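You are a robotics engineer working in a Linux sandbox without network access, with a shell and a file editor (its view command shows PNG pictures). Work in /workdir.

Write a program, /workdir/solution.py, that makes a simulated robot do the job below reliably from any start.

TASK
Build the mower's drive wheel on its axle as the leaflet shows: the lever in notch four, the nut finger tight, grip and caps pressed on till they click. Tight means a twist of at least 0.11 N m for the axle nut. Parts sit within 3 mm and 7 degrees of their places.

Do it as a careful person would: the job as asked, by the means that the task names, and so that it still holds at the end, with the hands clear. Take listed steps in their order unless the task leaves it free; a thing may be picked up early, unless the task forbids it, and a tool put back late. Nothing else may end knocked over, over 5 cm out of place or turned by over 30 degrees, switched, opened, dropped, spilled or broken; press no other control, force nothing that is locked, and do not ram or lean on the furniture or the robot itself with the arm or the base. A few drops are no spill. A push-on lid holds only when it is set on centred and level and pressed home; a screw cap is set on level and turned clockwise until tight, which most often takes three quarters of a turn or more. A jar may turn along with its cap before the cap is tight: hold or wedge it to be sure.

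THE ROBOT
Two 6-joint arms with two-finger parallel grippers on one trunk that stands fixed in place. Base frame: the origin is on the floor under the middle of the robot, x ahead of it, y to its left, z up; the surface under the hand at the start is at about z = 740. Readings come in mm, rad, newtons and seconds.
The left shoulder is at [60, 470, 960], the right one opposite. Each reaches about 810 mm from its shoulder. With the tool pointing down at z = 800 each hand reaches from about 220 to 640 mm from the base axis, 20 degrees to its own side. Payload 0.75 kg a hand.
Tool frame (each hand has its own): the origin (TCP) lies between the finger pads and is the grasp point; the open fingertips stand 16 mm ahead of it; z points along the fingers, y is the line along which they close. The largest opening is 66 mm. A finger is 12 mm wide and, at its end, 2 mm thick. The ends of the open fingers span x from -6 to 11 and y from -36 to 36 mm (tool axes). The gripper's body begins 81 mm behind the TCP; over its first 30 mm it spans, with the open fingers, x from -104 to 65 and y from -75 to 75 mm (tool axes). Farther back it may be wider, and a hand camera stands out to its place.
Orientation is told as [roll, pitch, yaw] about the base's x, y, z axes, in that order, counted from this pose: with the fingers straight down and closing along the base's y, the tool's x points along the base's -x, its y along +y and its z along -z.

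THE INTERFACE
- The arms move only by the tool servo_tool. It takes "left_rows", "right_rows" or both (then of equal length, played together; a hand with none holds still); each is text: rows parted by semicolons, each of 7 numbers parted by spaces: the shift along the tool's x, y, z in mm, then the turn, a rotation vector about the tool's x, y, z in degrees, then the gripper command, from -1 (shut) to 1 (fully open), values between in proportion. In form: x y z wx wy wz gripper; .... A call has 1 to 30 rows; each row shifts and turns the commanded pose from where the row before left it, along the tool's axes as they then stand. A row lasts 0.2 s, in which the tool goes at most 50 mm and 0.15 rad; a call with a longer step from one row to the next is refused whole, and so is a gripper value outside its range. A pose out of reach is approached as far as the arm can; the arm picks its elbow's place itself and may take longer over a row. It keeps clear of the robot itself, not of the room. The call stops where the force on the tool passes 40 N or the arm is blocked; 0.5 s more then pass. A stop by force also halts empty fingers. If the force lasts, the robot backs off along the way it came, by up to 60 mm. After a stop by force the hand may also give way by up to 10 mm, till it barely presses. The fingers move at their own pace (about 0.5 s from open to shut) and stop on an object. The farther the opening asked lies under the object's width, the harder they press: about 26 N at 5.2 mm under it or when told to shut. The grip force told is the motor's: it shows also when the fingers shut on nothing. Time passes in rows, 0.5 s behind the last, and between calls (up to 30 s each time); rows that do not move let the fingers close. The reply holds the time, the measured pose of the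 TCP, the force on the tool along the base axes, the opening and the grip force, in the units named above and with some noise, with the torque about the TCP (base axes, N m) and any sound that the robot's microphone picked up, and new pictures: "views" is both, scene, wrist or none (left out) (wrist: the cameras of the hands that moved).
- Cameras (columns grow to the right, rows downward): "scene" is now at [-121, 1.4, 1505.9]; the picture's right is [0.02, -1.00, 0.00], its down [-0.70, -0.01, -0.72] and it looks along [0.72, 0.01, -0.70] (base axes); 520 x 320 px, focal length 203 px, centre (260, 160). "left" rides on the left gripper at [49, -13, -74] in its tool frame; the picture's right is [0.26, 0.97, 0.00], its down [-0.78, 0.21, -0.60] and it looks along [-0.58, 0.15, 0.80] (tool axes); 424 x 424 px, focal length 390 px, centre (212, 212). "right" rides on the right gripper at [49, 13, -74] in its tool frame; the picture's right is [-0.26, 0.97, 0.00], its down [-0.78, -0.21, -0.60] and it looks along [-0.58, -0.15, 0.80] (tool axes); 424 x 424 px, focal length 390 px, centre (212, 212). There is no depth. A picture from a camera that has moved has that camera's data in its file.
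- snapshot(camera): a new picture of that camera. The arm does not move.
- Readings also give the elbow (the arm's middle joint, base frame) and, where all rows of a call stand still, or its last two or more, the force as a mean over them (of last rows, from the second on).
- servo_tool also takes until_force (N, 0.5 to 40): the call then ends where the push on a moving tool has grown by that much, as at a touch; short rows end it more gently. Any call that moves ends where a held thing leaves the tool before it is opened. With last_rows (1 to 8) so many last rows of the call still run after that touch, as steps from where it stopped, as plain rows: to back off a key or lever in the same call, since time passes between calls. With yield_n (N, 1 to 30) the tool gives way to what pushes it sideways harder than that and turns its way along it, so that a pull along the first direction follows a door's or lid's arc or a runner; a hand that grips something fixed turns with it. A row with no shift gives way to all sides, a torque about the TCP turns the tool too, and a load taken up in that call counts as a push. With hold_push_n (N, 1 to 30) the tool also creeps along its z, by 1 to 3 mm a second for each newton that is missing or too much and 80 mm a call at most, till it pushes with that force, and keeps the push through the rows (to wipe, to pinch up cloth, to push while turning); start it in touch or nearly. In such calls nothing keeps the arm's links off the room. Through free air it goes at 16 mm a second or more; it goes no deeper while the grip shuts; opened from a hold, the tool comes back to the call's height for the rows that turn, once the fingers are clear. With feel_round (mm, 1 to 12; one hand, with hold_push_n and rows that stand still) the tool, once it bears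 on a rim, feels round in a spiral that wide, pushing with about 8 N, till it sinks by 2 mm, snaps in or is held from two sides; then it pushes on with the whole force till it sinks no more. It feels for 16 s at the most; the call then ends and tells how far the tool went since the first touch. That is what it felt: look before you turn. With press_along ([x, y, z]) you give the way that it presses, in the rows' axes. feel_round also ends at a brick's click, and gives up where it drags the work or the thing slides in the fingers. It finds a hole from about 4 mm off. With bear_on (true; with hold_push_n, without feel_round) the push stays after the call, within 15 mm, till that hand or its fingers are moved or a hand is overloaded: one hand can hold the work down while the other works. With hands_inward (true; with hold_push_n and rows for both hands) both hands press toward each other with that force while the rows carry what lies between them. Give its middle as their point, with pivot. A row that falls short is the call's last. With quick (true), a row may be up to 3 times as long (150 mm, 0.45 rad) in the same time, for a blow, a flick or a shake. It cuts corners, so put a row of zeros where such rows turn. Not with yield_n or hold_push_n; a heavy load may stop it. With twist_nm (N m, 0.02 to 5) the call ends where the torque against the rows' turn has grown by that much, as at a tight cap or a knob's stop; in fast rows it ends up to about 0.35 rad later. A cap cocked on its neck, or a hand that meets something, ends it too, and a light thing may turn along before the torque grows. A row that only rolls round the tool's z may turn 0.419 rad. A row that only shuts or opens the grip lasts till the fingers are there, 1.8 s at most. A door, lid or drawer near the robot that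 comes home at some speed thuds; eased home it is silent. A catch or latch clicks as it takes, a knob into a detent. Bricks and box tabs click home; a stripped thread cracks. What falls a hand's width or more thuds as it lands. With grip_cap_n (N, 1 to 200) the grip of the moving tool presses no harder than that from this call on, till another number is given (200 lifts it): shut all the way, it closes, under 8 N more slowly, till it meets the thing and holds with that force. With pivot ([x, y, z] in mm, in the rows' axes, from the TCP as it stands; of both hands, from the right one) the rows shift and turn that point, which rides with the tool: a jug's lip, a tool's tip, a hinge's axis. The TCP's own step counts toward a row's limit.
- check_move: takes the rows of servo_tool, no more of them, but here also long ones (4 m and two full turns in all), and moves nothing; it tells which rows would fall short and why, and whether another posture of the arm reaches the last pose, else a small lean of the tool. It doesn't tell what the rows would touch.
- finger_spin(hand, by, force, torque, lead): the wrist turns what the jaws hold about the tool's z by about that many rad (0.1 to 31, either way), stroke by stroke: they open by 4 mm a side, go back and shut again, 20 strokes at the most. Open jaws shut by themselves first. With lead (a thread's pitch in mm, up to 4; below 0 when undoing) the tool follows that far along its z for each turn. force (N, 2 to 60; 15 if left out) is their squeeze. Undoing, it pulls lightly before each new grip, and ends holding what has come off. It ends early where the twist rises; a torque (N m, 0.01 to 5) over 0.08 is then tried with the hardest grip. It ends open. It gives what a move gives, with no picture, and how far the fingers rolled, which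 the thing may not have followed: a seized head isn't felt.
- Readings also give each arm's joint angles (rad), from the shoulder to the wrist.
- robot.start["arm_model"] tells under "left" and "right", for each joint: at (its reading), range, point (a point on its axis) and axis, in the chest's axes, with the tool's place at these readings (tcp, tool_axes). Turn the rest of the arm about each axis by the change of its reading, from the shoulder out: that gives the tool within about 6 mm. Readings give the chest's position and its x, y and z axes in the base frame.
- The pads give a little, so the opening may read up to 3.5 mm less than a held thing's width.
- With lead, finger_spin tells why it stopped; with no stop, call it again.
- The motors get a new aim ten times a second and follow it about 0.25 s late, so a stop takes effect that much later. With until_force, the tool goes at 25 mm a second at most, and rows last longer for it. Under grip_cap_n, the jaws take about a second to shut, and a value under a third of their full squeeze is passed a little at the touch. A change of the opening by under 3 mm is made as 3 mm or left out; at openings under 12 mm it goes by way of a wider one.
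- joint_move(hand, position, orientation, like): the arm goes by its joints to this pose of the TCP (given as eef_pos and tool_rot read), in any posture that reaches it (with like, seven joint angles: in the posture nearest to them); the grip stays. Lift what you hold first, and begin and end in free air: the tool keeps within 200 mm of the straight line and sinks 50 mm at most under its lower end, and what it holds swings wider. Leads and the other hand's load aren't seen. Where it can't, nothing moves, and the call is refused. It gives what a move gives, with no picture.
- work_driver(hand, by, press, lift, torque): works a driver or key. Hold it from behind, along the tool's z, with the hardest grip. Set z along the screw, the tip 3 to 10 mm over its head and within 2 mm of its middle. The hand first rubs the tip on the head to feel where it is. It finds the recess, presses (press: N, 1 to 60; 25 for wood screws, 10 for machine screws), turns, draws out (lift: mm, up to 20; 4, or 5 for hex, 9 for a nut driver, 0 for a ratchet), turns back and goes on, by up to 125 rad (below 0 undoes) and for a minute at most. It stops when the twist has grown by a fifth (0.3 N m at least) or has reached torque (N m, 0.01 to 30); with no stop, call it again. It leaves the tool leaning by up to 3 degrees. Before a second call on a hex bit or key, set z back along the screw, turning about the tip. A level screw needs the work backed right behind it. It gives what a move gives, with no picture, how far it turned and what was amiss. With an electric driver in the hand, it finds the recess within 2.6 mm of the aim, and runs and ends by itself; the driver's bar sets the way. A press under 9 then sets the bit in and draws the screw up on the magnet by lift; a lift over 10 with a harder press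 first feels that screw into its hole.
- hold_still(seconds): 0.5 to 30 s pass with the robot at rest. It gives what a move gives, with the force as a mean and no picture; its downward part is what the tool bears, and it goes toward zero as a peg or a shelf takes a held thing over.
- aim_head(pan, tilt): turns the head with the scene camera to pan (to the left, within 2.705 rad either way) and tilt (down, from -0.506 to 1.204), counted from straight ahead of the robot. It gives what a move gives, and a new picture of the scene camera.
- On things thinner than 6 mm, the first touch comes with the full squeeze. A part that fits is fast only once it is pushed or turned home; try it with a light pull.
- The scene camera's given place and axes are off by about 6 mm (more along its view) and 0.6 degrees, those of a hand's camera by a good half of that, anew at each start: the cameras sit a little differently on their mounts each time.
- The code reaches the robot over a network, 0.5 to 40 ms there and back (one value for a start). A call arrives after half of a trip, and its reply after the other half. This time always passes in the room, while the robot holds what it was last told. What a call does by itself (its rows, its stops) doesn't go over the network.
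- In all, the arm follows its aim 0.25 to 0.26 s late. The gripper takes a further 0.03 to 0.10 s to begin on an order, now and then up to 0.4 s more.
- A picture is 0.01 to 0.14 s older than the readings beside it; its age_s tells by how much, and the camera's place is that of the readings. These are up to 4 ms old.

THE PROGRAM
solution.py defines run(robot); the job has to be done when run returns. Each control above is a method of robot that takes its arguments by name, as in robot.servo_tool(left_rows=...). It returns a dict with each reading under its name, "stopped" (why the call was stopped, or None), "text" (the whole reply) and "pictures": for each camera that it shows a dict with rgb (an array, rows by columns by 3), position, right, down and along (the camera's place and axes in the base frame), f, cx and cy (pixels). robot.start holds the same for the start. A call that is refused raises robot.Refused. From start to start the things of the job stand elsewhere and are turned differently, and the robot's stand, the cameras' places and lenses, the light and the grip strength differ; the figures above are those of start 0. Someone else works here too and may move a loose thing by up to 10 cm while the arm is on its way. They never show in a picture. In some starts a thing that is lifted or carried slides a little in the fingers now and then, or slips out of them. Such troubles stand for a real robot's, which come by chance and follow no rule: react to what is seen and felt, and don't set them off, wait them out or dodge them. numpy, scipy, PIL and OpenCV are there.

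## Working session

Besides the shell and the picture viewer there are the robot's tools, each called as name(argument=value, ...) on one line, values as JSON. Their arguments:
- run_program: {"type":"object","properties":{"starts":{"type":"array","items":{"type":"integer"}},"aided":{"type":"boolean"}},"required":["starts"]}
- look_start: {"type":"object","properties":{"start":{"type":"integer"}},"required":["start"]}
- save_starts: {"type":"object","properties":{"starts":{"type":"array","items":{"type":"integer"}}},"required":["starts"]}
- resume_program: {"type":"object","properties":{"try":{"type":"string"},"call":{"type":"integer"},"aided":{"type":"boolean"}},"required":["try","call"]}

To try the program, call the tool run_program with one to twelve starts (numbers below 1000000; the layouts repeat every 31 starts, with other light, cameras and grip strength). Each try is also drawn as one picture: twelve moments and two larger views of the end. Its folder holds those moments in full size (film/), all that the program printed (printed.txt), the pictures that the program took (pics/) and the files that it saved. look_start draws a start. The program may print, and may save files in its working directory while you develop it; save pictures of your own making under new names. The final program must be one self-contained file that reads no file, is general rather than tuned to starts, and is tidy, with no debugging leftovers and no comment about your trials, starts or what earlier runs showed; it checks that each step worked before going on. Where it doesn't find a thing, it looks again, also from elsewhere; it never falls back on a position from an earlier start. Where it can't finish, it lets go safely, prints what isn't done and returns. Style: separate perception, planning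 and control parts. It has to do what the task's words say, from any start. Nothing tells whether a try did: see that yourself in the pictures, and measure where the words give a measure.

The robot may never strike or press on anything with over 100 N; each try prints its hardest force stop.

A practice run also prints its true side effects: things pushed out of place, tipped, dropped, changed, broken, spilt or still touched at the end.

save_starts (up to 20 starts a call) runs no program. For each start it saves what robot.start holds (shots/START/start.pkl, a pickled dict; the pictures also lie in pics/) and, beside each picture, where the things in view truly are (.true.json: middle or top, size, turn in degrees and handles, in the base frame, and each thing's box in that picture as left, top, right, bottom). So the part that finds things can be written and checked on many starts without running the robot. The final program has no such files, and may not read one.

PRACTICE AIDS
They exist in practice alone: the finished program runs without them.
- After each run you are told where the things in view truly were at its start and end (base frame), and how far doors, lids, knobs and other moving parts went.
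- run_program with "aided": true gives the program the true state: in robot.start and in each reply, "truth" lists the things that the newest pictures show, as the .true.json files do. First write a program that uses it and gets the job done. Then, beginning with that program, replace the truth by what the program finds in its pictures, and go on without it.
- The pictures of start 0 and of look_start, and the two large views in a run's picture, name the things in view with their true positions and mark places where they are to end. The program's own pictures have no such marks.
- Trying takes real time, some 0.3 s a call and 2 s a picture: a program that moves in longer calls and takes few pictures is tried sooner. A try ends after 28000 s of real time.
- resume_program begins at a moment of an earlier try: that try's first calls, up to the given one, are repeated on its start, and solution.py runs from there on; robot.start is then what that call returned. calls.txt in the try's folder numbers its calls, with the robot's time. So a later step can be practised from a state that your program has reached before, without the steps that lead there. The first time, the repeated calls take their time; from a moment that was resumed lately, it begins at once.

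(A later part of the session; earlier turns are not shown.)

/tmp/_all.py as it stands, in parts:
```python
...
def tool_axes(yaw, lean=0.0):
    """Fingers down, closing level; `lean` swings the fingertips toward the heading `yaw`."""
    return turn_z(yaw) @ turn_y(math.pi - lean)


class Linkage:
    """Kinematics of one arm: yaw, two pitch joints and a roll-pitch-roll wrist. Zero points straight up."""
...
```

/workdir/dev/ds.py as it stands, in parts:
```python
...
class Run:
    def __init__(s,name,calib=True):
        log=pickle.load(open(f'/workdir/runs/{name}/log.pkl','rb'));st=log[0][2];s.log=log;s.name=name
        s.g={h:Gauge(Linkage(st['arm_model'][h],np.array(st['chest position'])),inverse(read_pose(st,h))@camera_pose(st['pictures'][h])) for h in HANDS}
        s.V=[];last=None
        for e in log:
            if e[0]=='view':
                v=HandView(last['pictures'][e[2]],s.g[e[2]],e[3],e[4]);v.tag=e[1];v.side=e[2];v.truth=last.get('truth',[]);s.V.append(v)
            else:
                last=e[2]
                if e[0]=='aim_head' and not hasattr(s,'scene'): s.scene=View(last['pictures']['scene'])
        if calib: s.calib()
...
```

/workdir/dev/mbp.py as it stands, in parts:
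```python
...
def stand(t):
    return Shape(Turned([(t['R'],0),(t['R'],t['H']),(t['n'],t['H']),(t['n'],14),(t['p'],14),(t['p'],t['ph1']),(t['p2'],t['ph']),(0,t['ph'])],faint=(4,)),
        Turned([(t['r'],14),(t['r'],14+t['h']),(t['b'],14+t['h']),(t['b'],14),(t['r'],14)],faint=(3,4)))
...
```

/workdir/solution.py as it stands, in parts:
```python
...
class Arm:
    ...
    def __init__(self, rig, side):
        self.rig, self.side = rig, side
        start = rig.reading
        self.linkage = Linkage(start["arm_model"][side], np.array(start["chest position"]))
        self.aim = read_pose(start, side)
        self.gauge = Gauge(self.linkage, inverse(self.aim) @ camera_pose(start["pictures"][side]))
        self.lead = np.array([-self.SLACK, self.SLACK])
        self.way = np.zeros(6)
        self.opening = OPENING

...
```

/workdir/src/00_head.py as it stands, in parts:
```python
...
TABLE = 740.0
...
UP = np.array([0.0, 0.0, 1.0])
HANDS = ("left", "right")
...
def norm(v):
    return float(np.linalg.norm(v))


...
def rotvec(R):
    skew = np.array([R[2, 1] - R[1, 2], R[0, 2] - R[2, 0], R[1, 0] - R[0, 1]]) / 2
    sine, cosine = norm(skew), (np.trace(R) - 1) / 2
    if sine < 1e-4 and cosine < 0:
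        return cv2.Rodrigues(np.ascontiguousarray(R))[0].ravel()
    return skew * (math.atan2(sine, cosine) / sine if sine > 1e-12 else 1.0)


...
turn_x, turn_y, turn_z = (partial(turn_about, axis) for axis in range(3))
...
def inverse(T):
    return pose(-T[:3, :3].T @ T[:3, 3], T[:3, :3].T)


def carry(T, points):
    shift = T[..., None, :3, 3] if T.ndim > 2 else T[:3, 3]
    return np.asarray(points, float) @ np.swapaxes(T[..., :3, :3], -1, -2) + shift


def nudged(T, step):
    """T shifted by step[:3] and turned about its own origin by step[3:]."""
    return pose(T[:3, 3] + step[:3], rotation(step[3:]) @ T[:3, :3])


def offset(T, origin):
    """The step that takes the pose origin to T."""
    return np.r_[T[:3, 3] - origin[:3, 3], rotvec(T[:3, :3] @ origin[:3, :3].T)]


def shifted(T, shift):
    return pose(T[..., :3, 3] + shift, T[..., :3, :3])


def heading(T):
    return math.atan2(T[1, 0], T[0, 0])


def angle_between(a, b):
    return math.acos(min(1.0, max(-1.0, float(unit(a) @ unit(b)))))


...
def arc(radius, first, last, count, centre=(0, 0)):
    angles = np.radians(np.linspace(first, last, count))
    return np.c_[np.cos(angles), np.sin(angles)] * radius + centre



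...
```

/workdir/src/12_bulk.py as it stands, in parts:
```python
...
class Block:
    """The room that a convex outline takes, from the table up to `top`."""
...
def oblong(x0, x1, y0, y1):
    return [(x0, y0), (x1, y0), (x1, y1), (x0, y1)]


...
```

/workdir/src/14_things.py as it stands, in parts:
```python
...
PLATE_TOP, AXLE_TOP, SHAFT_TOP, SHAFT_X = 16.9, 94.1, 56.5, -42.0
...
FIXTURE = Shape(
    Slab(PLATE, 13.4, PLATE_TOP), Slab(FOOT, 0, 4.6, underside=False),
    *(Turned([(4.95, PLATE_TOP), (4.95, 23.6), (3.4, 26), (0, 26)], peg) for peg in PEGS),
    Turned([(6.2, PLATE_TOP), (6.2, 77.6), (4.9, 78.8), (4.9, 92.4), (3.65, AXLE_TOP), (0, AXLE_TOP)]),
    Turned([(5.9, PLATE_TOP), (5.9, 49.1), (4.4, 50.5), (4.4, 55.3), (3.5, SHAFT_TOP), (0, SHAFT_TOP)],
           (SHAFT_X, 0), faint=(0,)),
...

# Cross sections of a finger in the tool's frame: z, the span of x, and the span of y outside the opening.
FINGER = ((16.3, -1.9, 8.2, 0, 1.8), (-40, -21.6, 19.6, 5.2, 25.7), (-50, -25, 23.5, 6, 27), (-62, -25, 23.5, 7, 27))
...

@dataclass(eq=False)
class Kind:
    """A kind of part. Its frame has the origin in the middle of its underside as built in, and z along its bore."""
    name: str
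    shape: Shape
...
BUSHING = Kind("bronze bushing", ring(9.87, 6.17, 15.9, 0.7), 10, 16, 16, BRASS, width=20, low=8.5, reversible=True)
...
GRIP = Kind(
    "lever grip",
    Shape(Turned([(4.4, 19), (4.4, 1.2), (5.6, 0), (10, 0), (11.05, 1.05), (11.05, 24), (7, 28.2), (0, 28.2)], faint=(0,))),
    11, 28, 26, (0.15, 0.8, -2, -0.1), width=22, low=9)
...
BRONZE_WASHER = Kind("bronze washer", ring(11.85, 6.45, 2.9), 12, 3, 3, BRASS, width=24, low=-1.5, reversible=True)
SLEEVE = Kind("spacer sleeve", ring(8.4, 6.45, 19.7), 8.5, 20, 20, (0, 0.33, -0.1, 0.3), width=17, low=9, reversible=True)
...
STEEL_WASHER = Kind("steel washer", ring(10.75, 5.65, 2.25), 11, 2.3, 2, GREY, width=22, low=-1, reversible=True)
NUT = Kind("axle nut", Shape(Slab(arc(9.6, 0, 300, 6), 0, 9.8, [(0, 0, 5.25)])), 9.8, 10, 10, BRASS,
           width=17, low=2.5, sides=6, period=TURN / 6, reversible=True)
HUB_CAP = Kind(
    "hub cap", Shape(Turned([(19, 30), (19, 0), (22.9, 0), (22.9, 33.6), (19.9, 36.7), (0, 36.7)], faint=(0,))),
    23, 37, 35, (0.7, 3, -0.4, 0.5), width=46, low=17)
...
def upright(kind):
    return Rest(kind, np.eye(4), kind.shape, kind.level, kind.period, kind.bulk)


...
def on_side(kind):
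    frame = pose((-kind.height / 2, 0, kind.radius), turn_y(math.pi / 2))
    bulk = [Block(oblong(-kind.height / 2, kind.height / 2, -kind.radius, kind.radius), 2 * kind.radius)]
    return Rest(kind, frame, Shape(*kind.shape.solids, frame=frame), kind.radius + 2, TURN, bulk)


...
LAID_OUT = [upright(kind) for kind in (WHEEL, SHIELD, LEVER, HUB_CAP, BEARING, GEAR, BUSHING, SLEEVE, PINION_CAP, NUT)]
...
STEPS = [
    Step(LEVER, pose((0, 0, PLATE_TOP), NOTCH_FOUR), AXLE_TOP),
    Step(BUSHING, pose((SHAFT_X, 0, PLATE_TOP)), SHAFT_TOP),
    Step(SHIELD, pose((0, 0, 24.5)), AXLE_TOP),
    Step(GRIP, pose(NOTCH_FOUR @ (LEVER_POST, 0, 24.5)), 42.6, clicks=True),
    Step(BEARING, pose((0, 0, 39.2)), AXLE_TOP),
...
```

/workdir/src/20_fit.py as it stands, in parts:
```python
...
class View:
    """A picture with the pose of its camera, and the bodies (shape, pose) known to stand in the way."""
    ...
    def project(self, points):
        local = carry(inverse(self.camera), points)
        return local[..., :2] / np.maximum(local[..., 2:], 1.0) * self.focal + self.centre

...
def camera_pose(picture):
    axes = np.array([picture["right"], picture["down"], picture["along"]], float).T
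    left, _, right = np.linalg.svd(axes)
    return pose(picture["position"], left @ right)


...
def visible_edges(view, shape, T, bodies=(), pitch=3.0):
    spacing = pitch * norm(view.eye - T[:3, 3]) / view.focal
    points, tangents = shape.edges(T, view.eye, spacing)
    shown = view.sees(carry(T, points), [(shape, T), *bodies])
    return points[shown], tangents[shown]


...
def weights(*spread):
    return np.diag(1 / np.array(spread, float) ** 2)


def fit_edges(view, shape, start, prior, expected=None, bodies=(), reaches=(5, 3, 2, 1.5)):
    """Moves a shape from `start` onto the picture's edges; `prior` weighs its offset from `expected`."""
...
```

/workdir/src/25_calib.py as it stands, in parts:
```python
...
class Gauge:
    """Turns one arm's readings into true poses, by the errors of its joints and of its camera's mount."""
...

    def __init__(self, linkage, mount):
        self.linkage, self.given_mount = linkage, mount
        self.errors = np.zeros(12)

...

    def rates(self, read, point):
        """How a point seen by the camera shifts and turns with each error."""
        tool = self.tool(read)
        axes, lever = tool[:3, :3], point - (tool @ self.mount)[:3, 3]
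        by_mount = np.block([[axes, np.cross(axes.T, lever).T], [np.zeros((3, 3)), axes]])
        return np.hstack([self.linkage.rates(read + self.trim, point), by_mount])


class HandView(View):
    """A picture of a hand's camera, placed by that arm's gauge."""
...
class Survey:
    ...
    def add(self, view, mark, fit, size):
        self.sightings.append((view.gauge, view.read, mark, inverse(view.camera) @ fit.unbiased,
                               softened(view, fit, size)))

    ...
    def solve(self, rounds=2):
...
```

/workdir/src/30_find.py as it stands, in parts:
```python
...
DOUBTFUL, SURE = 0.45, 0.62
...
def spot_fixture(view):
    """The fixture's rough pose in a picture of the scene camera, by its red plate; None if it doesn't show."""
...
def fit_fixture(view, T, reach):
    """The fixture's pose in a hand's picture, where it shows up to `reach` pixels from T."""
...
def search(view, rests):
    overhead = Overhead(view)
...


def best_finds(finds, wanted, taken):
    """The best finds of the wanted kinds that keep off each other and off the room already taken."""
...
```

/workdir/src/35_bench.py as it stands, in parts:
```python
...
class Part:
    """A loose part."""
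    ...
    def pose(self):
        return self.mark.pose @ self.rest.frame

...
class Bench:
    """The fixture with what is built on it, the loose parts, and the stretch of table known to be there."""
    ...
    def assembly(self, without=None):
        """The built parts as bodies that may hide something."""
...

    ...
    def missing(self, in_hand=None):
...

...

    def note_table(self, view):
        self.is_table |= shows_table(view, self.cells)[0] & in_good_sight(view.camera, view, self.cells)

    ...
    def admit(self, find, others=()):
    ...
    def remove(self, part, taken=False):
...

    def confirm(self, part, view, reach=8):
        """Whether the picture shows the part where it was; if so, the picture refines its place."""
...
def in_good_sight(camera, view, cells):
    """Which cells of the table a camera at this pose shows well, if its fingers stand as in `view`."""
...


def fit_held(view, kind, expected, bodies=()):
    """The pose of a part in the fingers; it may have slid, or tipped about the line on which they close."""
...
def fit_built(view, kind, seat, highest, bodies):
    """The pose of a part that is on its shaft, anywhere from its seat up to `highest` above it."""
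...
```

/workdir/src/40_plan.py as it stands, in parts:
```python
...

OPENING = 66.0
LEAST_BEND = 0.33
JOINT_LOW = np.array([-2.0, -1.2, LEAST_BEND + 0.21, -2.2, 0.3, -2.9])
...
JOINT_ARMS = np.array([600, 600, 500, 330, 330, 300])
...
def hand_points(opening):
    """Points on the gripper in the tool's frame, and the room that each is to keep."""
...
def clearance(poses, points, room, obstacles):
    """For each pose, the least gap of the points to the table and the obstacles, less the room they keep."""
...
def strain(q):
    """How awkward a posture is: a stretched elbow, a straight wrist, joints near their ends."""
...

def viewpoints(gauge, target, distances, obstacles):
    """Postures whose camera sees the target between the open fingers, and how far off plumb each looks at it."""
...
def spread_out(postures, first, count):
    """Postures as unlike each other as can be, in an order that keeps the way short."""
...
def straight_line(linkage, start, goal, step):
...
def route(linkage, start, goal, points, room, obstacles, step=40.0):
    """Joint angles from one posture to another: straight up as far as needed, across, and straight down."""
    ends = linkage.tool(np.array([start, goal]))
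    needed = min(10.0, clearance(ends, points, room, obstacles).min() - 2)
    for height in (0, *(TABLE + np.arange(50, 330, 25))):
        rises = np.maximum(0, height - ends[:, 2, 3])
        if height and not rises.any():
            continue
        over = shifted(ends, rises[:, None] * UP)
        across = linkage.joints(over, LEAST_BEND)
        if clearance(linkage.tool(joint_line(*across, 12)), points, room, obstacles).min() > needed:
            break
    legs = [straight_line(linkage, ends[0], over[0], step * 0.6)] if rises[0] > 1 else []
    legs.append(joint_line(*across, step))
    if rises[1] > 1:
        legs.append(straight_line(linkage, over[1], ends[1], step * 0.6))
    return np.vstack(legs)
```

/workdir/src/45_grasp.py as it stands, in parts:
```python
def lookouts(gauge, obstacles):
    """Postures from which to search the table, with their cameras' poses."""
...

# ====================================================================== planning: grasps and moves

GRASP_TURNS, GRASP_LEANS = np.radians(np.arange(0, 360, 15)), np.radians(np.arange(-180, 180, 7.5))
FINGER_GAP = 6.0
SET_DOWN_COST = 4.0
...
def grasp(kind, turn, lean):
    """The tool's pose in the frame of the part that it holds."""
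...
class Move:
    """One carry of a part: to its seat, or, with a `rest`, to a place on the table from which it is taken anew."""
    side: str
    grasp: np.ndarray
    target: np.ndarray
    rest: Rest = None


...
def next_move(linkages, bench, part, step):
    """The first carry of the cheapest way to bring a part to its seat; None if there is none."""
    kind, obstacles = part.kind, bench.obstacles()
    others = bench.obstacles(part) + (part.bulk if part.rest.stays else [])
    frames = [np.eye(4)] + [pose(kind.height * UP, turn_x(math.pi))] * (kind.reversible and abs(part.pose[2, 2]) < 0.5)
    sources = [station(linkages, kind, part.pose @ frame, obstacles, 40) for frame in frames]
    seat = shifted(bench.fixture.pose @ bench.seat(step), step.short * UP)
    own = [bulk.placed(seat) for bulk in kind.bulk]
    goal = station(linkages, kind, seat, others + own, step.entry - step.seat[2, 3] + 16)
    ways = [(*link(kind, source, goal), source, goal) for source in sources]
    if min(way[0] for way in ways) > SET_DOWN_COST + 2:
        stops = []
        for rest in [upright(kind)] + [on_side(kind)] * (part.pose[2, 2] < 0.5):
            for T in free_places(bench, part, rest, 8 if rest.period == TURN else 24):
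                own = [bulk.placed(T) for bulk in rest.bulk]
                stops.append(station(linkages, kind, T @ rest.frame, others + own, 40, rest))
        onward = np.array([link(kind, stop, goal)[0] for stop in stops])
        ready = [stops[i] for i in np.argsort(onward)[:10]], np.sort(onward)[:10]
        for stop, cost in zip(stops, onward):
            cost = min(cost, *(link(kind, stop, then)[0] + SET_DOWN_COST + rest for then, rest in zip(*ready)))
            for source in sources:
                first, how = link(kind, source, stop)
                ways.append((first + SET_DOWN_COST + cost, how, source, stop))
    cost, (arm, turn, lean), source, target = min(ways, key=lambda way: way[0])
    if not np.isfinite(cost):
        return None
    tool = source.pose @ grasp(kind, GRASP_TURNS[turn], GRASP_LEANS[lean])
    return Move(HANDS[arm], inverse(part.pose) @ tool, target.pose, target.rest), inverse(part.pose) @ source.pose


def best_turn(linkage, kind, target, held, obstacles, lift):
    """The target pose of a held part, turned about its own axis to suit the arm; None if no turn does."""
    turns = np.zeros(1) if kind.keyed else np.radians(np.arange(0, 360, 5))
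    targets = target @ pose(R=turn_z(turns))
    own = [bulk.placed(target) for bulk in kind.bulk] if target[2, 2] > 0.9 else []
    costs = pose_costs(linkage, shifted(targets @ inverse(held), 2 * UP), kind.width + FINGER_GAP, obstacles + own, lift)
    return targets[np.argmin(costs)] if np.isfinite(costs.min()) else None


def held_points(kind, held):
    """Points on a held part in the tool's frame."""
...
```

```bash
cd /workdir && python3 - <<'E'
p='src/45_grasp.py';s=open(p).read()
s=s.replace('''    side: str
    grasp: np.ndarray
    target: np.ndarray
''','''    side: str
    frame: np.ndarray         # the part as it is to be built in, in the frame in which it was seen
    grasp: np.ndarray
    target: np.ndarray
''')
a=s.index("    tool = source.pose @ grasp(");b=s.index("def best_turn")
s=s[:a]+'''    return Move(HANDS[arm], inverse(part.pose) @ source.pose, grasp(kind, GRASP_TURNS[turn], GRASP_LEANS[lean]),
                target.pose, target.rest)


'''+s[b:]
open(p,'w').write(s)
E
cat > src/50_arm.py <<'E'


# ====================================================================== control: the arms

class Trouble(Exception):
    """A step did not work out; the message says what was seen or felt."""


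def read_pose(reading, side):
    roll, pitch, yaw = reading[side + "_tool_rot"]
    return pose(reading[side + "_eef_pos"], turn_z(yaw) @ turn_y(pitch) @ turn_x(roll) @ turn_y(math.pi))


class Arm:
    """One arm. Poses are true ones: the readings corrected by the gauge.

    The joints stop short of their aim, so each aim is led by a margin that is learnt for both directions.
    They are also soft, so a force is made by aiming beyond where they stand.
    """

    SLACK = np.array([0.0025, 0.017, 0.006, 0.003, 0.0045, 0.0025])
    STIFFNESS = np.array([43, 265, 227, 10.6, 37, 10.4]) * 1000.0

    def __init__(self, rig, side):
        self.rig, self.side = rig, side
        start = rig.reading
        self.linkage = Linkage(start["arm_model"][side], np.array(start["chest position"]))
        self.aim = read_pose(start, side)
        self.gauge = Gauge(self.linkage, inverse(self.aim) @ camera_pose(start["pictures"][side]))
        self.lead = np.array([-self.SLACK, self.SLACK])
        self.way = np.zeros(6)
        self.opening = OPENING

    @property
    def read_joints(self):
        return self.linkage.joints(read_pose(self.rig.reading, self.side))

    @property
    def joints(self):
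        return self.read_joints + self.gauge.trim

    @property
    def tool(self):
        return self.linkage.tool(self.joints)

    @property
    def width(self):
        return float(self.rig.reading[self.side + "_gripper_width"])

    def view(self):
        """What the hand's camera shows now."""
        if self.side not in self.rig.reading.get("pictures", {}):
            self.play([], 1, picture=True)
        return HandView(self.rig.reading["pictures"][self.side], self.gauge, self.read_joints, self.width)

    def play(self, aims, rest=0, picture=False):
        """Sends the aims as rows, then `rest` rows that stand still. True unless the robot stopped the move."""
        steps, last = [], self.aim
        for aim in aims:
            step = offset(aim, last)
            count = max(1, math.ceil(max(norm(step[:3]) / 48, norm(step[3:]) / 0.145)))
            steps += [nudged(last, step * (i + 1) / count) for i in range(count)]
            last = aim
        steps += [last] * rest
        for first in range(0, len(steps), 30):
            rows = []
            for aim in steps[first:first + 30]:
                step = inverse(self.aim) @ aim
                numbers = np.r_[step[:3, 3], np.degrees(rotvec(step[:3, :3])), 2 * self.opening / OPENING - 1]
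                rows.append(" ".join(f"{n:.4f}" for n in numbers))
                self.aim = aim
            options = {"views": "wrist"} if picture and first + 30 >= len(steps) else {}
            if self.rig.call("servo_tool", **{self.side + "_rows": ";".join(rows)}, **options)["stopped"]:
                self.aim, self.way = read_pose(self.rig.reading, self.side), np.zeros(6)
                return False
        return True

    def follow(self, goals, free=True, picture=False):
        """Takes the joints through the goals. In free air the margins are learnt from where they end."""
        start = reached = self.joints
        aims, margin = [], self.linkage.joints(self.aim) - self.read_joints
        for goal in goals:
            moves = abs(goal - reached) > 0.0009
            self.way = np.where(moves, np.sign(goal - reached), self.way)
            reached = np.where(moves, goal, reached)
            margin = np.where(moves, np.where(self.way > 0, self.lead[1], self.lead[0]), margin)
            aims.append(self.linkage.tool(reached - self.gauge.trim + margin))
        if not self.play(aims, 2 if picture else 1, picture):
            return False
        if free:
            miss = np.clip(reached - self.joints, -0.02, 0.02) * (reached != start)
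            self.lead += miss * np.array([np.where(self.way < 0, 0.5, 0.2), np.where(self.way > 0, 0.5, 0.2)])
        return True

    def slide(self, goal, step=12.0, **options):
        return self.follow(straight_line(self.linkage, self.tool, goal, step), **options)

    def line_up(self, point, target, tolerance, height=None):
        """Brings a point of the tool over the target, by the wrist, whose joints move in the finest steps."""
        for _ in range(5):
            place = carry(self.tool, point)
            miss = np.r_[target[:2] - place[:2], 0 if height is None else height - place[2], 0, 0, 0]
            note("    line up", miss[:3])  #D
            if norm(miss[:2]) < tolerance and abs(miss[2]) < 1.0:
                return True
            rates = self.linkage.rates(self.joints, place)
            care = weights(0.2, 0.2, 1.5 if height is None else 0.3, 0.01, 0.01, 0.01)
            coarse = max(0.0004, 0.0003 * norm(miss) ** 2, 0.002 * abs(miss[2]))
            change = np.linalg.solve(rates.T @ care @ rates + weights(coarse, coarse, coarse, 0.03, 0.03, 0.03),
                                     rates.T @ care @ miss)
            if not self.follow([self.joints + change * 0.5, self.joints + change]):
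                break
        return False

    def push(self, point, force, torque=(0, 0, 0), rows=5, rest=2):
        """Leans on what a point of the tool touches, with this force and torque (N mm) beyond the friction."""
        give = self.linkage.rates(self.joints, carry(self.tool, point)).T @ np.r_[force, torque] / self.STIFFNESS
        share = np.clip(give / self.SLACK, -1, 1)
        goal = self.read_joints + give + self.lead.mean(0) + share * (self.lead[1] - self.lead[0]) / 2
        self.way = np.zeros(6)
        return self.play(self.linkage.tool(np.linspace(self.linkage.joints(self.aim), goal, rows + 1)[1:]), rest)

    def relax(self):
        """Takes all push off the tool, leaving it where it is."""
        for _ in range(2):
            start = self.joints
            self.push((0, 0, 0), (0, 0, 0), rows=3, rest=0)
            if abs(self.joints - start).max() < 0.004:
                break

    def set_opening(self, opening):
        self.opening = float(np.clip(opening, 0, OPENING))
        self.play([], 2)


class Rig:
    """The robot with its newest reading."""

    def __init__(self, robot):
        self.robot, self.reading = robot, robot.start
        self.arms = {side: Arm(self, side) for side in HANDS}
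        self.clicks = 0

    def call(self, name, **arguments):
        self.reading = getattr(self.robot, name)(**arguments)
        self.clicks += "click" in self.reading["text"]
        return self.reading
E
cat > src/60_scout.py <<'E'


# ====================================================================== control: looking round

class Scout:
    """Moves the cameras to find the fixture and the parts, and keeps the arms off each other."""

    def __init__(self, rig):
        self.rig, self.bench, self.busy = rig, None, None
        self.surveyed = False

    def obstacles(self, without=None):
        """Till the table has been searched, any spot of it may hold something as high as the axle."""
        unknown = [] if self.surveyed else [Block(oblong(0, 900, -900, 900), TABLE + AXLE_TOP)]
        return unknown + (self.bench.obstacles(without) if self.bench else [])

    def travel(self, arm, goal, load=np.zeros((0, 3)), picture=False):
        points, room = hand_points(max(arm.opening, arm.width))
        way = route(arm.linkage, arm.joints, goal, np.vstack([points, load]), np.r_[room, np.full(len(load), 3.0)],
                    self.obstacles(), step=30 if len(load) else 40)
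        if not arm.follow(way, picture=picture):
            raise Trouble(f"the {arm.side} arm was stopped on its way: {self.rig.reading['stopped']}")

    def park(self, arm):
        self.travel(arm, arm.linkage.joints(pose(arm.linkage.shoulder + (200, 0, 10), tool_axes(0))))
        self.busy = None

    def use(self, side):
        """The arm of that side, with the other one out of its way."""
        if self.busy not in (None, side):
            self.park(self.rig.arms[self.busy])
        self.busy = side
        return self.rig.arms[side]

    def look_from(self, side, q):
        arm = self.use(side)
        if arm.opening < OPENING and clearance(arm.tool[None], *hand_points(OPENING), self.obstacles())[0] < 3:
            self.travel(arm, q)
        arm.opening = OPENING
        self.travel(arm, q, picture=True)
        return arm.view()

    def find_fixture(self):
        for arm in self.rig.arms.values():
            self.park(arm)
        for pan, tilt in ((0, 0.85), (0.3, 0.7), (-0.3, 0.7), (0, 1.05)):
            found = spot_fixture(View(self.rig.call("aim_head", pan=pan, tilt=tilt)["pictures"]["scene"]))
            if found is not None:
                self.bench = Bench([arm.gauge for arm in self.rig.arms.values()], found)
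                return
        raise Trouble("the fixture with the axle is nowhere to be seen")

    def calibrate(self, side):
        """Learns an arm's errors from pictures of the fixture, taken in postures that differ widely."""
        gauge, bench, views = self.rig.arms[side].gauge, self.bench, []
        q, slant, distance = viewpoints(gauge, carry(bench.fixture.pose, (15, 0, 30)), (240, 280, 320), self.obstacles())
        first = q[np.argmin(slant + 0.2 * strain(q) + 0.3 * abs(q[:, 5]) - distance / 100)]
        for count in (8, 5):
            for posture in spread_out(q[slant < max(0.95, slant.min() + 0.3)], first, count):
                view = self.look_from(side, posture)
                fit = fit_fixture(view, bench.fixture.pose, 90 if not views else 45 if len(views) < 4 else 16)
                note("  fixture", side, round(fit.support, 2), offset(fit.pose, bench.fixture.pose)[:3])  #D
                if fit.support > 0.55:
                    bench.survey.add(view, bench.fixture, fit, 200)
                    bench.survey.solve()
                    views.append(view)
            if len(views) >= 7:
                return views
            first = q[np.argmin(slant + 0.5 * abs(abs(q[:, 5]) - 0.8))]
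        raise Trouble(f"the {side} hand's camera does not make out the fixture")

    def hunt(self, views=(), near=None, in_hand=None):
        """Searches the table for the parts that are not located; `near` is where to begin."""
        bench = self.bench
        wanted = bench.missing(in_hand)
        rests = [rest for rest in LAID_OUT if rest.kind in wanted] if near is None else ways_to_lie(wanted)
        taken = bench.obstacles()
        worth = np.ones(len(bench.cells)) if near is None else 1 / (1 + (np.linalg.norm(bench.cells - near, axis=1) / 70) ** 4)
        plan = SearchPlan([arm.gauge for arm in self.rig.arms.values()], bench.cells, worth, self.obstacles())
        finds, views, chosen = [], list(views), []
        for _ in range(45):
            if views:
                view = views.pop()
                view.place()
                if plan.gain(view) < 0.02 * worth.sum():
                    continue
            else:
                choice = plan.next_view(self.busy, self.rig.arms[self.busy or "left"].joints)
                if choice is None:
                    break
                view = self.look_from(*choice)
            plan.tick_off(view)
            bench.note_table(view)
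            finds += search(view, rests)
            chosen = best_finds(finds, wanted, taken)
            note("  hunt", len(chosen), "of", len(wanted), "left", plan.left())  #D
            if len(chosen) == len(wanted) and min(find.score for find in chosen) > (SURE if plan.round == 0 else DOUBTFUL):
                break
        for find in chosen:
            part = bench.admit(find, finds)
            note("  found", part.kind.name, round(find.score, 2), part.middle, round(math.degrees(heading(part.mark.pose))))  #D
        bench.survey.solve(3)
        self.surveyed = True
E
python3 - <<'E'
p='/workdir/src/45_grasp.py';s=open(p).read()
s=s.replace('''

# ====================================================================== planning: grasps and moves
''','''

class SearchPlan:
    """Chooses one view after another, each the one that shows most of what is still unseen.

    When all has been seen, a new round begins from other postures.
    """

    def __init__(self, gauges, cells, worth, obstacles):
        self.cells, self.worth, self.round = cells, worth, 0
        self.unseen = np.ones(len(cells), bool)
        self.options = [(side, q, camera) for side, gauge in zip(HANDS, gauges)
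                        for q, camera in zip(*lookouts(gauge, obstacles))]
        self.sides = np.array([side for side, _, _ in self.options])
        self.postures = np.array([q for _, q, _ in self.options])
        sights = {side: gauge.open_hand() for side, gauge in zip(HANDS, gauges)}
        self.shows = np.array([in_good_sight(camera, sights[side], cells) for side, _, camera in self.options])

    def left(self):  #D
        return self.round, int(self.unseen.sum())  #D

    def gain(self, view):
        return (in_good_sight(view.camera, view, self.cells) & self.unseen) @ self.worth

    def tick_off(self, view):
        self.unseen &= ~in_good_sight(view.camera, view, self.cells)

    def next_view(self, side, joints):
        gains = self.shows @ (self.worth * self.unseen)
        if gains.max() < 2.5 * self.worth.min():
            self.round += 1
            self.unseen[:] = True
            gains = self.shows @ self.worth
        if self.round > 1:
            return None
        way = np.where(self.sides == side, abs((self.postures - joints) * JOINT_ARMS).max(1), 1500 if side else 0)
        best = int(np.argmax(gains / (1 + way / 1200 + 0.1 * strain(self.postures))))
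        self.shows[(self.sides == self.sides[best]) & (abs(self.postures - self.postures[best]).max(1) < 0.3)] = False
        return self.options[best][:2]


# ====================================================================== planning: grasps and moves
''')
open(p,'w').write(s)
p='/workdir/src/25_calib.py';s=open(p).read()
s=s.replace('''    def __init__(self, linkage, mount):
        self.linkage, self.given_mount = linkage, mount
''','''    def __init__(self, linkage, tool, picture):
        self.linkage, self.picture = linkage, picture
        self.given_mount = inverse(tool) @ camera_pose(picture)
''').replace('''    def rates(self, read, point):''','''    def open_hand(self):
        """A view that tells what the open fingers hide."""
        return HandView(self.picture, self, np.zeros(6), OPENING)

    def rates(self, read, point):''')
open(p,'w').write(s)
p='/workdir/src/50_arm.py';s=open(p).read()
s=s.replace('Gauge(self.linkage, inverse(self.aim) @ camera_pose(start["pictures"][side]))','Gauge(self.linkage, self.aim, start["pictures"][side])')
open(p,'w').write(s)
p='/workdir/dev/ds.py';s=open(p).read()
s=s.replace("inverse(read_pose(st,h))@camera_pose(st['pictures'][h]))","read_pose(st,h),st['pictures'][h])")
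open(p,'w').write(s)
p='/workdir/src/40_plan.py';s=open(p).read()
s=s.replace("OPENING = 66.0\n","").replace("needed = min(10.0,","needed = min(14.0,")
open(p,'w').write(s)
p='/workdir/src/14_things.py';s=open(p).read()
s=s.replace("# Cross sections of a finger","OPENING = 66.0\n# Cross sections of a finger")
s=s.replace('''

@dataclass(eq=False)
class Step:''','''

def ways_to_lie(kinds):
    """How parts may lie that have been moved or have fallen."""
    rests = [rest for rest in LAID_OUT if rest.kind in kinds]
    rests += [upright(kind) for kind in (GRIP, BRONZE_WASHER, STEEL_WASHER) if kind in kinds]
    return rests + [on_side(kind) for kind in (BUSHING, SLEEVE, HUB_CAP) if kind in kinds]


@dataclass(eq=False)
class Step:''')
open(p,'w').write(s)
E
cat > src/70_job.py <<'E'


# ====================================================================== control: handling the parts

POKES = np.vstack([(0, 0), (0, 0), arc(1.6, 0, 270, 4), arc(3.0, 45, 345, 6)])


class Hand:
    """An arm while it handles one part."""

    def __init__(self, scout, side, kind):
        self.scout, self.bench, self.rig, self.kind = scout, scout.bench, scout.rig, kind
        self.arm = scout.use(side)
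        self.held = None

    @property
    def part_pose(self):
        return self.arm.tool @ self.held

    def widest(self, tool):
        """The widest opening that there is room for at a pose."""
        for opening in (OPENING, 56, 46):
            if opening > self.kind.width + 12 and clearance(tool[None], *hand_points(opening), self.bench.obstacles())[0] > 5:
                return opening
        return min(OPENING, self.kind.width + 12)

    def pick(self, part, move):
        arm, kind = self.arm, self.kind
        hover = shifted(part.pose @ move.frame @ move.grasp, 40 * UP)
        arm.opening = self.widest(hover)
        self.scout.travel(arm, arm.linkage.joints(hover), picture=True)
        if not self.bench.confirm(part, arm.view(), 22):
            self.bench.remove(part)
            raise Lost(f"the {kind.name} is not where it was", part.middle)
        goal = part.pose @ move.frame @ move.grasp
        tip = np.array([3.15, 0, 16.3])
        lowest = carry(goal, hand_points(kind.width)[0])[:, 2].min()
        goal = shifted(goal, max(0, TABLE + 0.1 - lowest) * UP)
        arm.set_opening(kind.width + 2 * FINGER_GAP)
        for rise in (max(10, min(25, kind.height - kind.low + 5)), 4):
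            self.must(arm.slide(shifted(goal, rise * UP), 8))
            note("    pick", rise, offset(arm.tool, goal)[:3])  #D
        self.must(arm.slide(goal, 3))
        arm.line_up(tip, carry(goal, tip), 1.3, carry(goal, tip)[2])
        arm.set_opening(0)
        self.held = inverse(arm.tool) @ part.pose @ move.frame
        note("  shut", kind.name, arm.width, "off", offset(self.held, inverse(move.grasp)) * (1, 1, 1, 57, 57, 57))  #D
        self.held[1, 3] -= carry(self.held, (kind.at, 0, kind.low))[1]
        self.bench.remove(part, taken=self.grips())
        self.check_grip()
        self.must(arm.slide(shifted(arm.tool, 7 * UP), 3, free=False))
        self.must(arm.slide(shifted(arm.tool, 30 * UP), 8, picture=True))
        self.look()

    def must(self, done):
        if not done:
            if self.held is not None:
                self.check_grip()
            raise Trouble(f"the {self.arm.side} arm was stopped: {self.rig.reading['stopped']}")

    def grips(self):
        return -5 < self.arm.width - self.kind.width < 3.5

    def check_grip(self):
        if not self.grips():
            where, self.held = self.part_pose[:3, 3], None
            raise Lost(f"the {self.kind.name} is not in the fingers, which stand at {self.arm.width:.0f} mm", where)

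    def look(self):
        """Sees how the part sits in the fingers now."""
        self.check_grip()
        view = self.arm.view()
        fit = fit_held(view, self.kind, view.tool @ self.held)
        note("  held", round(fit.support, 2), fit.count, self.arm.width, offset(inverse(view.tool) @ fit.pose, self.held) * (1, 1, 1, 57, 57, 57))  #D
        show(view, [(self.kind.shape, fit.pose), (FIXTURE, self.bench.fixture.pose)])  #D
        if fit.support > 0.35:
            self.held = inverse(view.tool) @ fit.pose
        return view

    def bring(self, target, lift):
        """Carries the part to `lift` above the target; returns the target as it is turned to suit the arm."""
        for _ in range(3):
            turned = best_turn(self.arm.linkage, self.kind, target, self.held, self.bench.obstacles(), lift)
            if turned is None:
                raise Askew(f"the {self.kind.name} sits askew in the fingers")
            before = self.held
            try:
                self.scout.travel(self.arm, self.arm.linkage.joints(shifted(turned, lift * UP) @ inverse(self.held)),
                                  held_points(self.kind, self.held), picture=True)
            finally:
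                self.check_grip()
            view = self.look()
            change = offset(self.held, before)
            if norm(change[:3]) < 4 and angle_between(self.held[:3, 2], before[:3, 2]) < 0.07:
                break
        if not self.kind.keyed:
            spin = rotvec(turned[:3, :3].T @ self.part_pose[:3, :3])[2]
            turned = turned @ pose(R=turn_z(spin))
        return turned, view

    def set_down(self, move):
        """Puts the part on the table, to be taken anew."""
        arm = self.arm
        target, _ = self.bring(move.target, 25)
        goal = target @ inverse(self.held)
        self.must(arm.slide(shifted(goal, 5 * UP), 6))
        self.must(arm.slide(shifted(goal, -1.5 * UP), 2.5, free=False))
        place = self.part_pose
        self.let_go(40)
        T = place @ inverse(move.rest.frame) if move.rest.frame[2, 2] > 0.5 else pose(
            carry(place, (0, 0, self.kind.height / 2)), turn_z(math.atan2(place[1, 2], place[0, 2])))
        part = Part(move.rest, T)
        self.bench.parts.append(part)
        if not self.bench.confirm(part, arm.view(), 22):
            self.bench.remove(part)
            raise Lost(f"the {self.kind.name} is not where it was put", part.middle)

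    def let_go(self, rise):
        arm = self.arm
        arm.relax()
        arm.set_opening(self.kind.width + 8)
        self.held = None
        self.must(arm.slide(shifted(arm.tool, rise * UP), 8))
        arm.opening = self.widest(arm.tool)
        arm.play([], 2, picture=True)

    def thread(self, step):
        """Takes the part down its shaft; returns its seat."""
        arm, bench = self.arm, self.bench
        depth = step.entry - step.seat[2, 3]
        seat, view = self.bring(bench.fixture.pose @ bench.seat(step), depth + 18)
        fixture = bench.sight_fixture(view, [(self.kind.shape, view.tool @ self.held)])
        seat = pose(carry(fixture, bench.seat(step)[:3, 3]), seat[:3, :3])
        for poke in POKES:
            over = shifted(seat, (*poke, depth))
            for rise in (8, 3):
                self.must(arm.slide(shifted(over, rise * UP) @ inverse(self.held), 4))
            arm.line_up(self.held[:3, 3], over[:3, 3], 0.6)
            way = min(depth + 2, 8)
            self.must(arm.slide(shifted(arm.tool, (over[2, 3] - way - self.part_pose[2, 3]) * UP), 2.5, free=False))
            note("  poke", poke, offset(self.part_pose, over) * (1, 1, 1, 57, 57, 57))  #D
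            if self.part_pose[2, 3] < over[2, 3] - min(3.5, depth / 2 - 1.5):
                break
            self.must(arm.slide(shifted(arm.tool, 8 * UP), 4, free=False, picture=True))
            self.look()
        else:
            raise Askew(f"the {self.kind.name} does not go onto its shaft")
        end = shifted(seat, step.short * UP)
        self.must(arm.slide(shifted(end, -1.0 * UP) @ inverse(self.held), 4, free=False))
        note("  down", offset(self.part_pose, seat) * (1, 1, 1, 57, 57, 57))  #D
        return seat

    def press_home(self, step, seat):
        arm, clicks = self.arm, self.rig.clicks
        for force in (6, 14, 22, 30):
            if self.rig.clicks > clicks or not step.clicks and self.part_pose[2, 3] < seat[2, 3] + step.short + 0.8:
                break
            arm.push(carry(self.held, (self.kind.at, 0, 0)), -force * UP)
            note("  push", force, offset(self.part_pose, seat) * (1, 1, 1, 57, 57, 57), self.rig.reading[arm.side + "_contact_force"], self.rig.clicks)  #D

    def fit_on(self, step):
        seat = self.thread(step)
        if step.kind is not NUT:
            self.press_home(step, seat)
        height = self.part_pose[2, 3] - seat[2, 3]
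        self.let_go(step.entry - step.seat[2, 3] - height + 15)
        view = self.arm.view()
        bench = self.bench
        fit = fit_built(view, self.kind, seat, step.entry - step.seat[2, 3] + 2, bench.bodies())
        note("  built", self.kind.name, round(fit.support, 2), fit.count, offset(fit.pose, seat) * (1, 1, 1, 57, 57, 57))  #D
        show(view, [(self.kind.shape, fit.pose), (FIXTURE, self.bench.fixture.pose)])  #D
        bench.built[step] = inverse(bench.fixture.pose) @ (fit.pose if fit.support > DOUBTFUL else seat)


class Lost(Trouble):
    """A part has to be looked for, beginning at `near`."""

    def __init__(self, message, near):
        super().__init__(message)
        self.near = np.array([near[0], near[1], TABLE])


class Askew(Trouble):
    """A held part has to be put down and taken anew."""


# ====================================================================== the job

def build(scout, step):
    bench, linkages = scout.bench, [arm.linkage for arm in scout.rig.arms.values()]
    for _ in range(8):
        parts = [part for part in bench.parts if part.kind is step.kind]
        plans = [(part, next_move(linkages, bench, part, step)) for part in parts]
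        plans = [(part, move) for part, move in plans if move]
        if not plans:
            raise Trouble(f"no way to take the {step.kind.name}")
        part, move = min(plans, key=lambda plan: plan[1].cost)
        note(step.kind.name, move.side, "cost", round(move.cost, 1), "lean", np.degrees(math.asin(move.grasp[2, 0])).round(), "via", None if move.rest is None else move.target[:3, 3])  #D
        hand = Hand(scout, move.side, step.kind)
        try:
            hand.pick(part, move)
            if move.rest is None:
                return hand.fit_on(step)
            hand.set_down(move)
        except Lost as lost:
            print(lost)
            hand.arm.set_opening(step.kind.width + 8)
            scout.hunt(near=lost.near)
    raise Trouble(f"the {step.kind.name} is not on")


def run(robot):
    scout = Scout(Rig(robot))
    scout.find_fixture()
    scout.hunt(scout.calibrate("left") + scout.calibrate("right"))
    for step in STEPS[:LAST]:
        build(scout, step)
    scout.use(None)
E
python3 - <<'E'
p='/workdir/src/45_grasp.py';s=open(p).read()
s=s.replace("    side: str\n    frame","    cost: float\n    side: str\n    frame").replace("return Move(HANDS[arm],","return Move(cost, HANDS[arm],")
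open(p,'w').write(s)
p='/workdir/src/35_bench.py';s=open(p).read()
s=s.replace('''    def note_table(self''','''    def sight_fixture(self, view, in_hand):
        """The fixture's pose as this picture has it, which also refines the calibration."""
        fit = fit_edges(view, FIXTURE, self.fixture.pose, weights(0.5, 0.5, 0.3, 0.002, 0.002, 0.003),
                        bodies=self.assembly() + in_hand, reaches=(5, 3, 2, 1.5))
        note("  fixture", round(fit.support, 2), fit.count, offset(fit.pose, self.fixture.pose) * (1, 1, 1, 57, 57, 57))  #D
        return fit.pose if fit.support > 0.5 and fit.count > 60 else self.fixture.pose

    def note_table(self''')
open(p,'w').write(s)
p='/workdir/src/60_scout.py';s=open(p).read()
s=s.replace("        return self.rig.arms[side]\n","        return self.rig.arms.get(side)\n")
open(p,'w').write(s)
E
cat > dev/devtail.py <<'E'


import pickle as _pk, traceback as _tb, os as _os
np.set_printoptions(precision=1,suppress=True,linewidth=200)
LOG=[];LAST=99;_N=[0,0];_OUT=open('notes.txt','w')
def note(*a): print('%4d'%_N[0],*a,file=_OUT,flush=True)
def show(view,things):
    im=cv2.resize((255*(view.rgb[...,::-1]/255.)**.75).astype('u1'),None,fx=1.5,fy=1.5,interpolation=cv2.INTER_CUBIC)
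    for (sh,T),col in zip(things,[(255,255,0),(255,0,255),(0,255,0)]):
        for u,v in view.project(carry(T,visible_edges(view,sh,T,[t for t in things if t[0] is not sh],pitch=5)[0]))*1.5: im[int(v-.5):int(v+1.5),int(u-.5):int(u+1.5)]=col
    im=im[::-1,::-1].copy();cv2.putText(im,str(_N[0]),(5,25),0,.9,(0,255,255),2);_os.makedirs('show',exist_ok=True);_N[1]+=1;cv2.imwrite('show/%04d_%03d.jpg'%tuple(_N),im)
class Spy:
    def __init__(s,robot): s._r=robot;s.start=robot.start;s.Refused=robot.Refused;LOG.append(('start',{},robot.start))
    def __getattr__(s,name):
        f=getattr(s._r,name)
        def g(**kw):
            r=f(**kw);_N[0]+=1;LOG.append((name,kw,{k:v for k,v in r.items() if k!='pictures'}))
            if r['stopped']: note('STOP',r['stopped'])
            for l in r['text'].split('\n'):
                if 'sound' in l or 'click' in l or 'heard' in l: note('SOUND',l)
            return r
        return g
def savelog(): _pk.dump(LOG,open('log.pkl','wb'))
_run=run
_print=print
def print(*a,**k):
    _print(*a,**k)
    if 'file' not in k: note('PRINT',*a)
def run(robot):
    try: _run(Spy(robot))
    except Exception: print(_tb.format_exc()[-900:])
    savelog()
E
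echo "LAST=3" > dev/opt.py; ./mk.sh devtail opt
```

```text
(no output)
```

run_program(starts=[0,3], aided=true)

```text
start 0: the program ran to its end; ended at 231 s after 70 calls; force stops 0; side effects: none; picture: runs/011_start0/film.png
truly, at the start (base frame, mm): height lever middle [540.0, -368.0, 753.0], turned -75.0 degrees; dust shield middle [549.0, -151.0, 747.0], turned -151.0 degrees; pinion gear middle [296.0, -416.0, 747.0], turned 118.0 degrees; ball bearing middle [277.0, 214.0, 744.0], turned 83.0 degrees; ball bearing middle [226.0, 68.0, 744.0], turned 42.0 degrees; spacer sleeve middle [342.0, 323.0, 750.0], turned 62.0 degrees; drive wheel middle [502.0, 235.0, 763.0], turned 79.0 degrees; lever grip middle [437.0, -221.0, 751.0], turned -98.0 degrees; pinion cap middle [301.0, -250.0, 744.0], turned 27.0 degrees; hub cap middle [324.0, -156.0, 758.0], turned -170.0 degrees
truly, at the end (base frame, mm): height lever middle [382.0, -75.0, 810.0], turned -108.0 degrees; dust shield middle [549.0, -151.0, 747.0], turned -151.0 degrees; pinion gear middle [296.0, -416.0, 747.0], turned 118.0 degrees; ball bearing middle [277.0, 214.0, 744.0], turned 83.0 degrees; ball bearing middle [226.0, 68.0, 744.0], turned 42.0 degrees; spacer sleeve middle [342.0, 323.0, 750.0], turned 62.0 degrees; drive wheel middle [502.0, 235.0, 763.0], turned 79.0 degrees; lever grip middle [437.0, -221.0, 751.0], turned -98.0 degrees; hub cap middle [324.0, -156.0, 758.0], turned -170.0 degrees; leaflet middle [752.0, -24.0, 873.0], turned -92.0 degrees
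Traceback (most recent call last):
  File "solution.py", line 1974, in run
    try: _run(Spy(robot))
         ~~~~^^^^^^^^^^^^
  File "solution.py", line 1943, in run
    build(scout, step)
    ~~~~~^^^^^^^^^^^^^
  File "solution.py", line 1919, in build
    plans = [(part, next_move(linkages, bench, part, step)) for part in parts]
                    ~~~~~~~~~^^^^^^^^^^^^^^^^^^^^^^^^^^^^^
  File "solution.py", line 1438, in next_move
    frames = [np.eye(4)] + [pose(kind.height * UP, turn_x(math.pi))] * (kind.reversible and abs(part.pose[2, 2]) < 0.5)
                           ~~~~~~~~~~~~~~~~~~~~~~~~~~~~~~~~~~~~~~~~~~^~~~~~~~~~~~~~~~~~~~~~~~~~~~~~~~~~~~~~~~~~~~~~~~~~
TypeError: can't multiply sequence by non-int of type 'numpy.bool'

start 3: the program ran to its end; ended at 167 s after 54 calls; force stops 0; side effects: none; picture: runs/011_start3/film.png
truly, at the start (base frame, mm): bronze bushing middle [458.0, -300.0, 748.0], turned -77.0 degrees; height lever middle [402.0, -586.0, 753.0], turned 28.0 degrees; dust shield middle [572.0, -351.0, 747.0], turned -67.0 degrees; pinion gear middle [358.0, -471.0, 747.0], turned -13.0 degrees; ball bearing middle [407.0, 55.0, 744.0], turned 113.0 degrees; drive wheel middle [574.0, 174.0, 763.0], turned -175.0 degrees; steel washer middle [300.0, 205.0, 755.0], turned -90.0 degrees; lever grip middle [459.0, -446.0, 751.0], turned 49.0 degrees; axle nut middle [391.0, 99.0, 745.0], turned 167.0 degrees; hub cap middle [594.0, -205.0, 758.0], turned 138.0 degrees; leaflet middle [806.0, -153.0, 873.0], turned -90.0 degrees
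truly, at the end (base frame, mm): height lever middle [430.0, -228.0, 812.0], turned -108.0 degrees; dust shield middle [572.0, -351.0, 747.0], turned -67.0 degrees; pinion gear middle [358.0, -471.0, 747.0], turned -13.0 degrees; ball bearing middle [329.0, -269.0, 744.0], turned -112.0 degrees; ball bearing middle [407.0, 55.0, 744.0], turned 113.0 degrees; drive wheel middle [574.0, 174.0, 763.0], turned -175.0 degrees; steel washer middle [300.0, 205.0, 755.0], turned -90.0 degrees; lever grip middle [459.0, -446.0, 751.0], turned 49.0 degrees; hub cap middle [594.0, -205.0, 758.0], turned 138.0 degrees; leaflet middle [806.0, -153.0, 873.0], turned -90.0 degrees
Traceback (most recent call last):
  File "solution.py", line 1974, in run
    try: _run(Spy(robot))
         ~~~~^^^^^^^^^^^^
  File "solution.py", line 1943, in run
    build(scout, step)
    ~~~~~^^^^^^^^^^^^^
  File "solution.py", line 1919, in build
    plans = [(part, next_move(linkages, bench, part, step)) for part in parts]
                    ~~~~~~~~~^^^^^^^^^^^^^^^^^^^^^^^^^^^^^
  File "solution.py", line 1438, in next_move
    frames = [np.eye(4)] + [pose(kind.height * UP, turn_x(math.pi))] * (kind.reversible and abs(part.pose[2, 2]) < 0.5)
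                           ~~~~~~~~~~~~~~~~~~~~~~~~~~~~~~~~~~~~~~~~~~^~~~~~~~~~~~~~~~~~~~~~~~~~~~~~~~~~~~~~~~~~~~~~~~~~
TypeError: can't multiply sequence by non-int of type 'numpy.bool'
```

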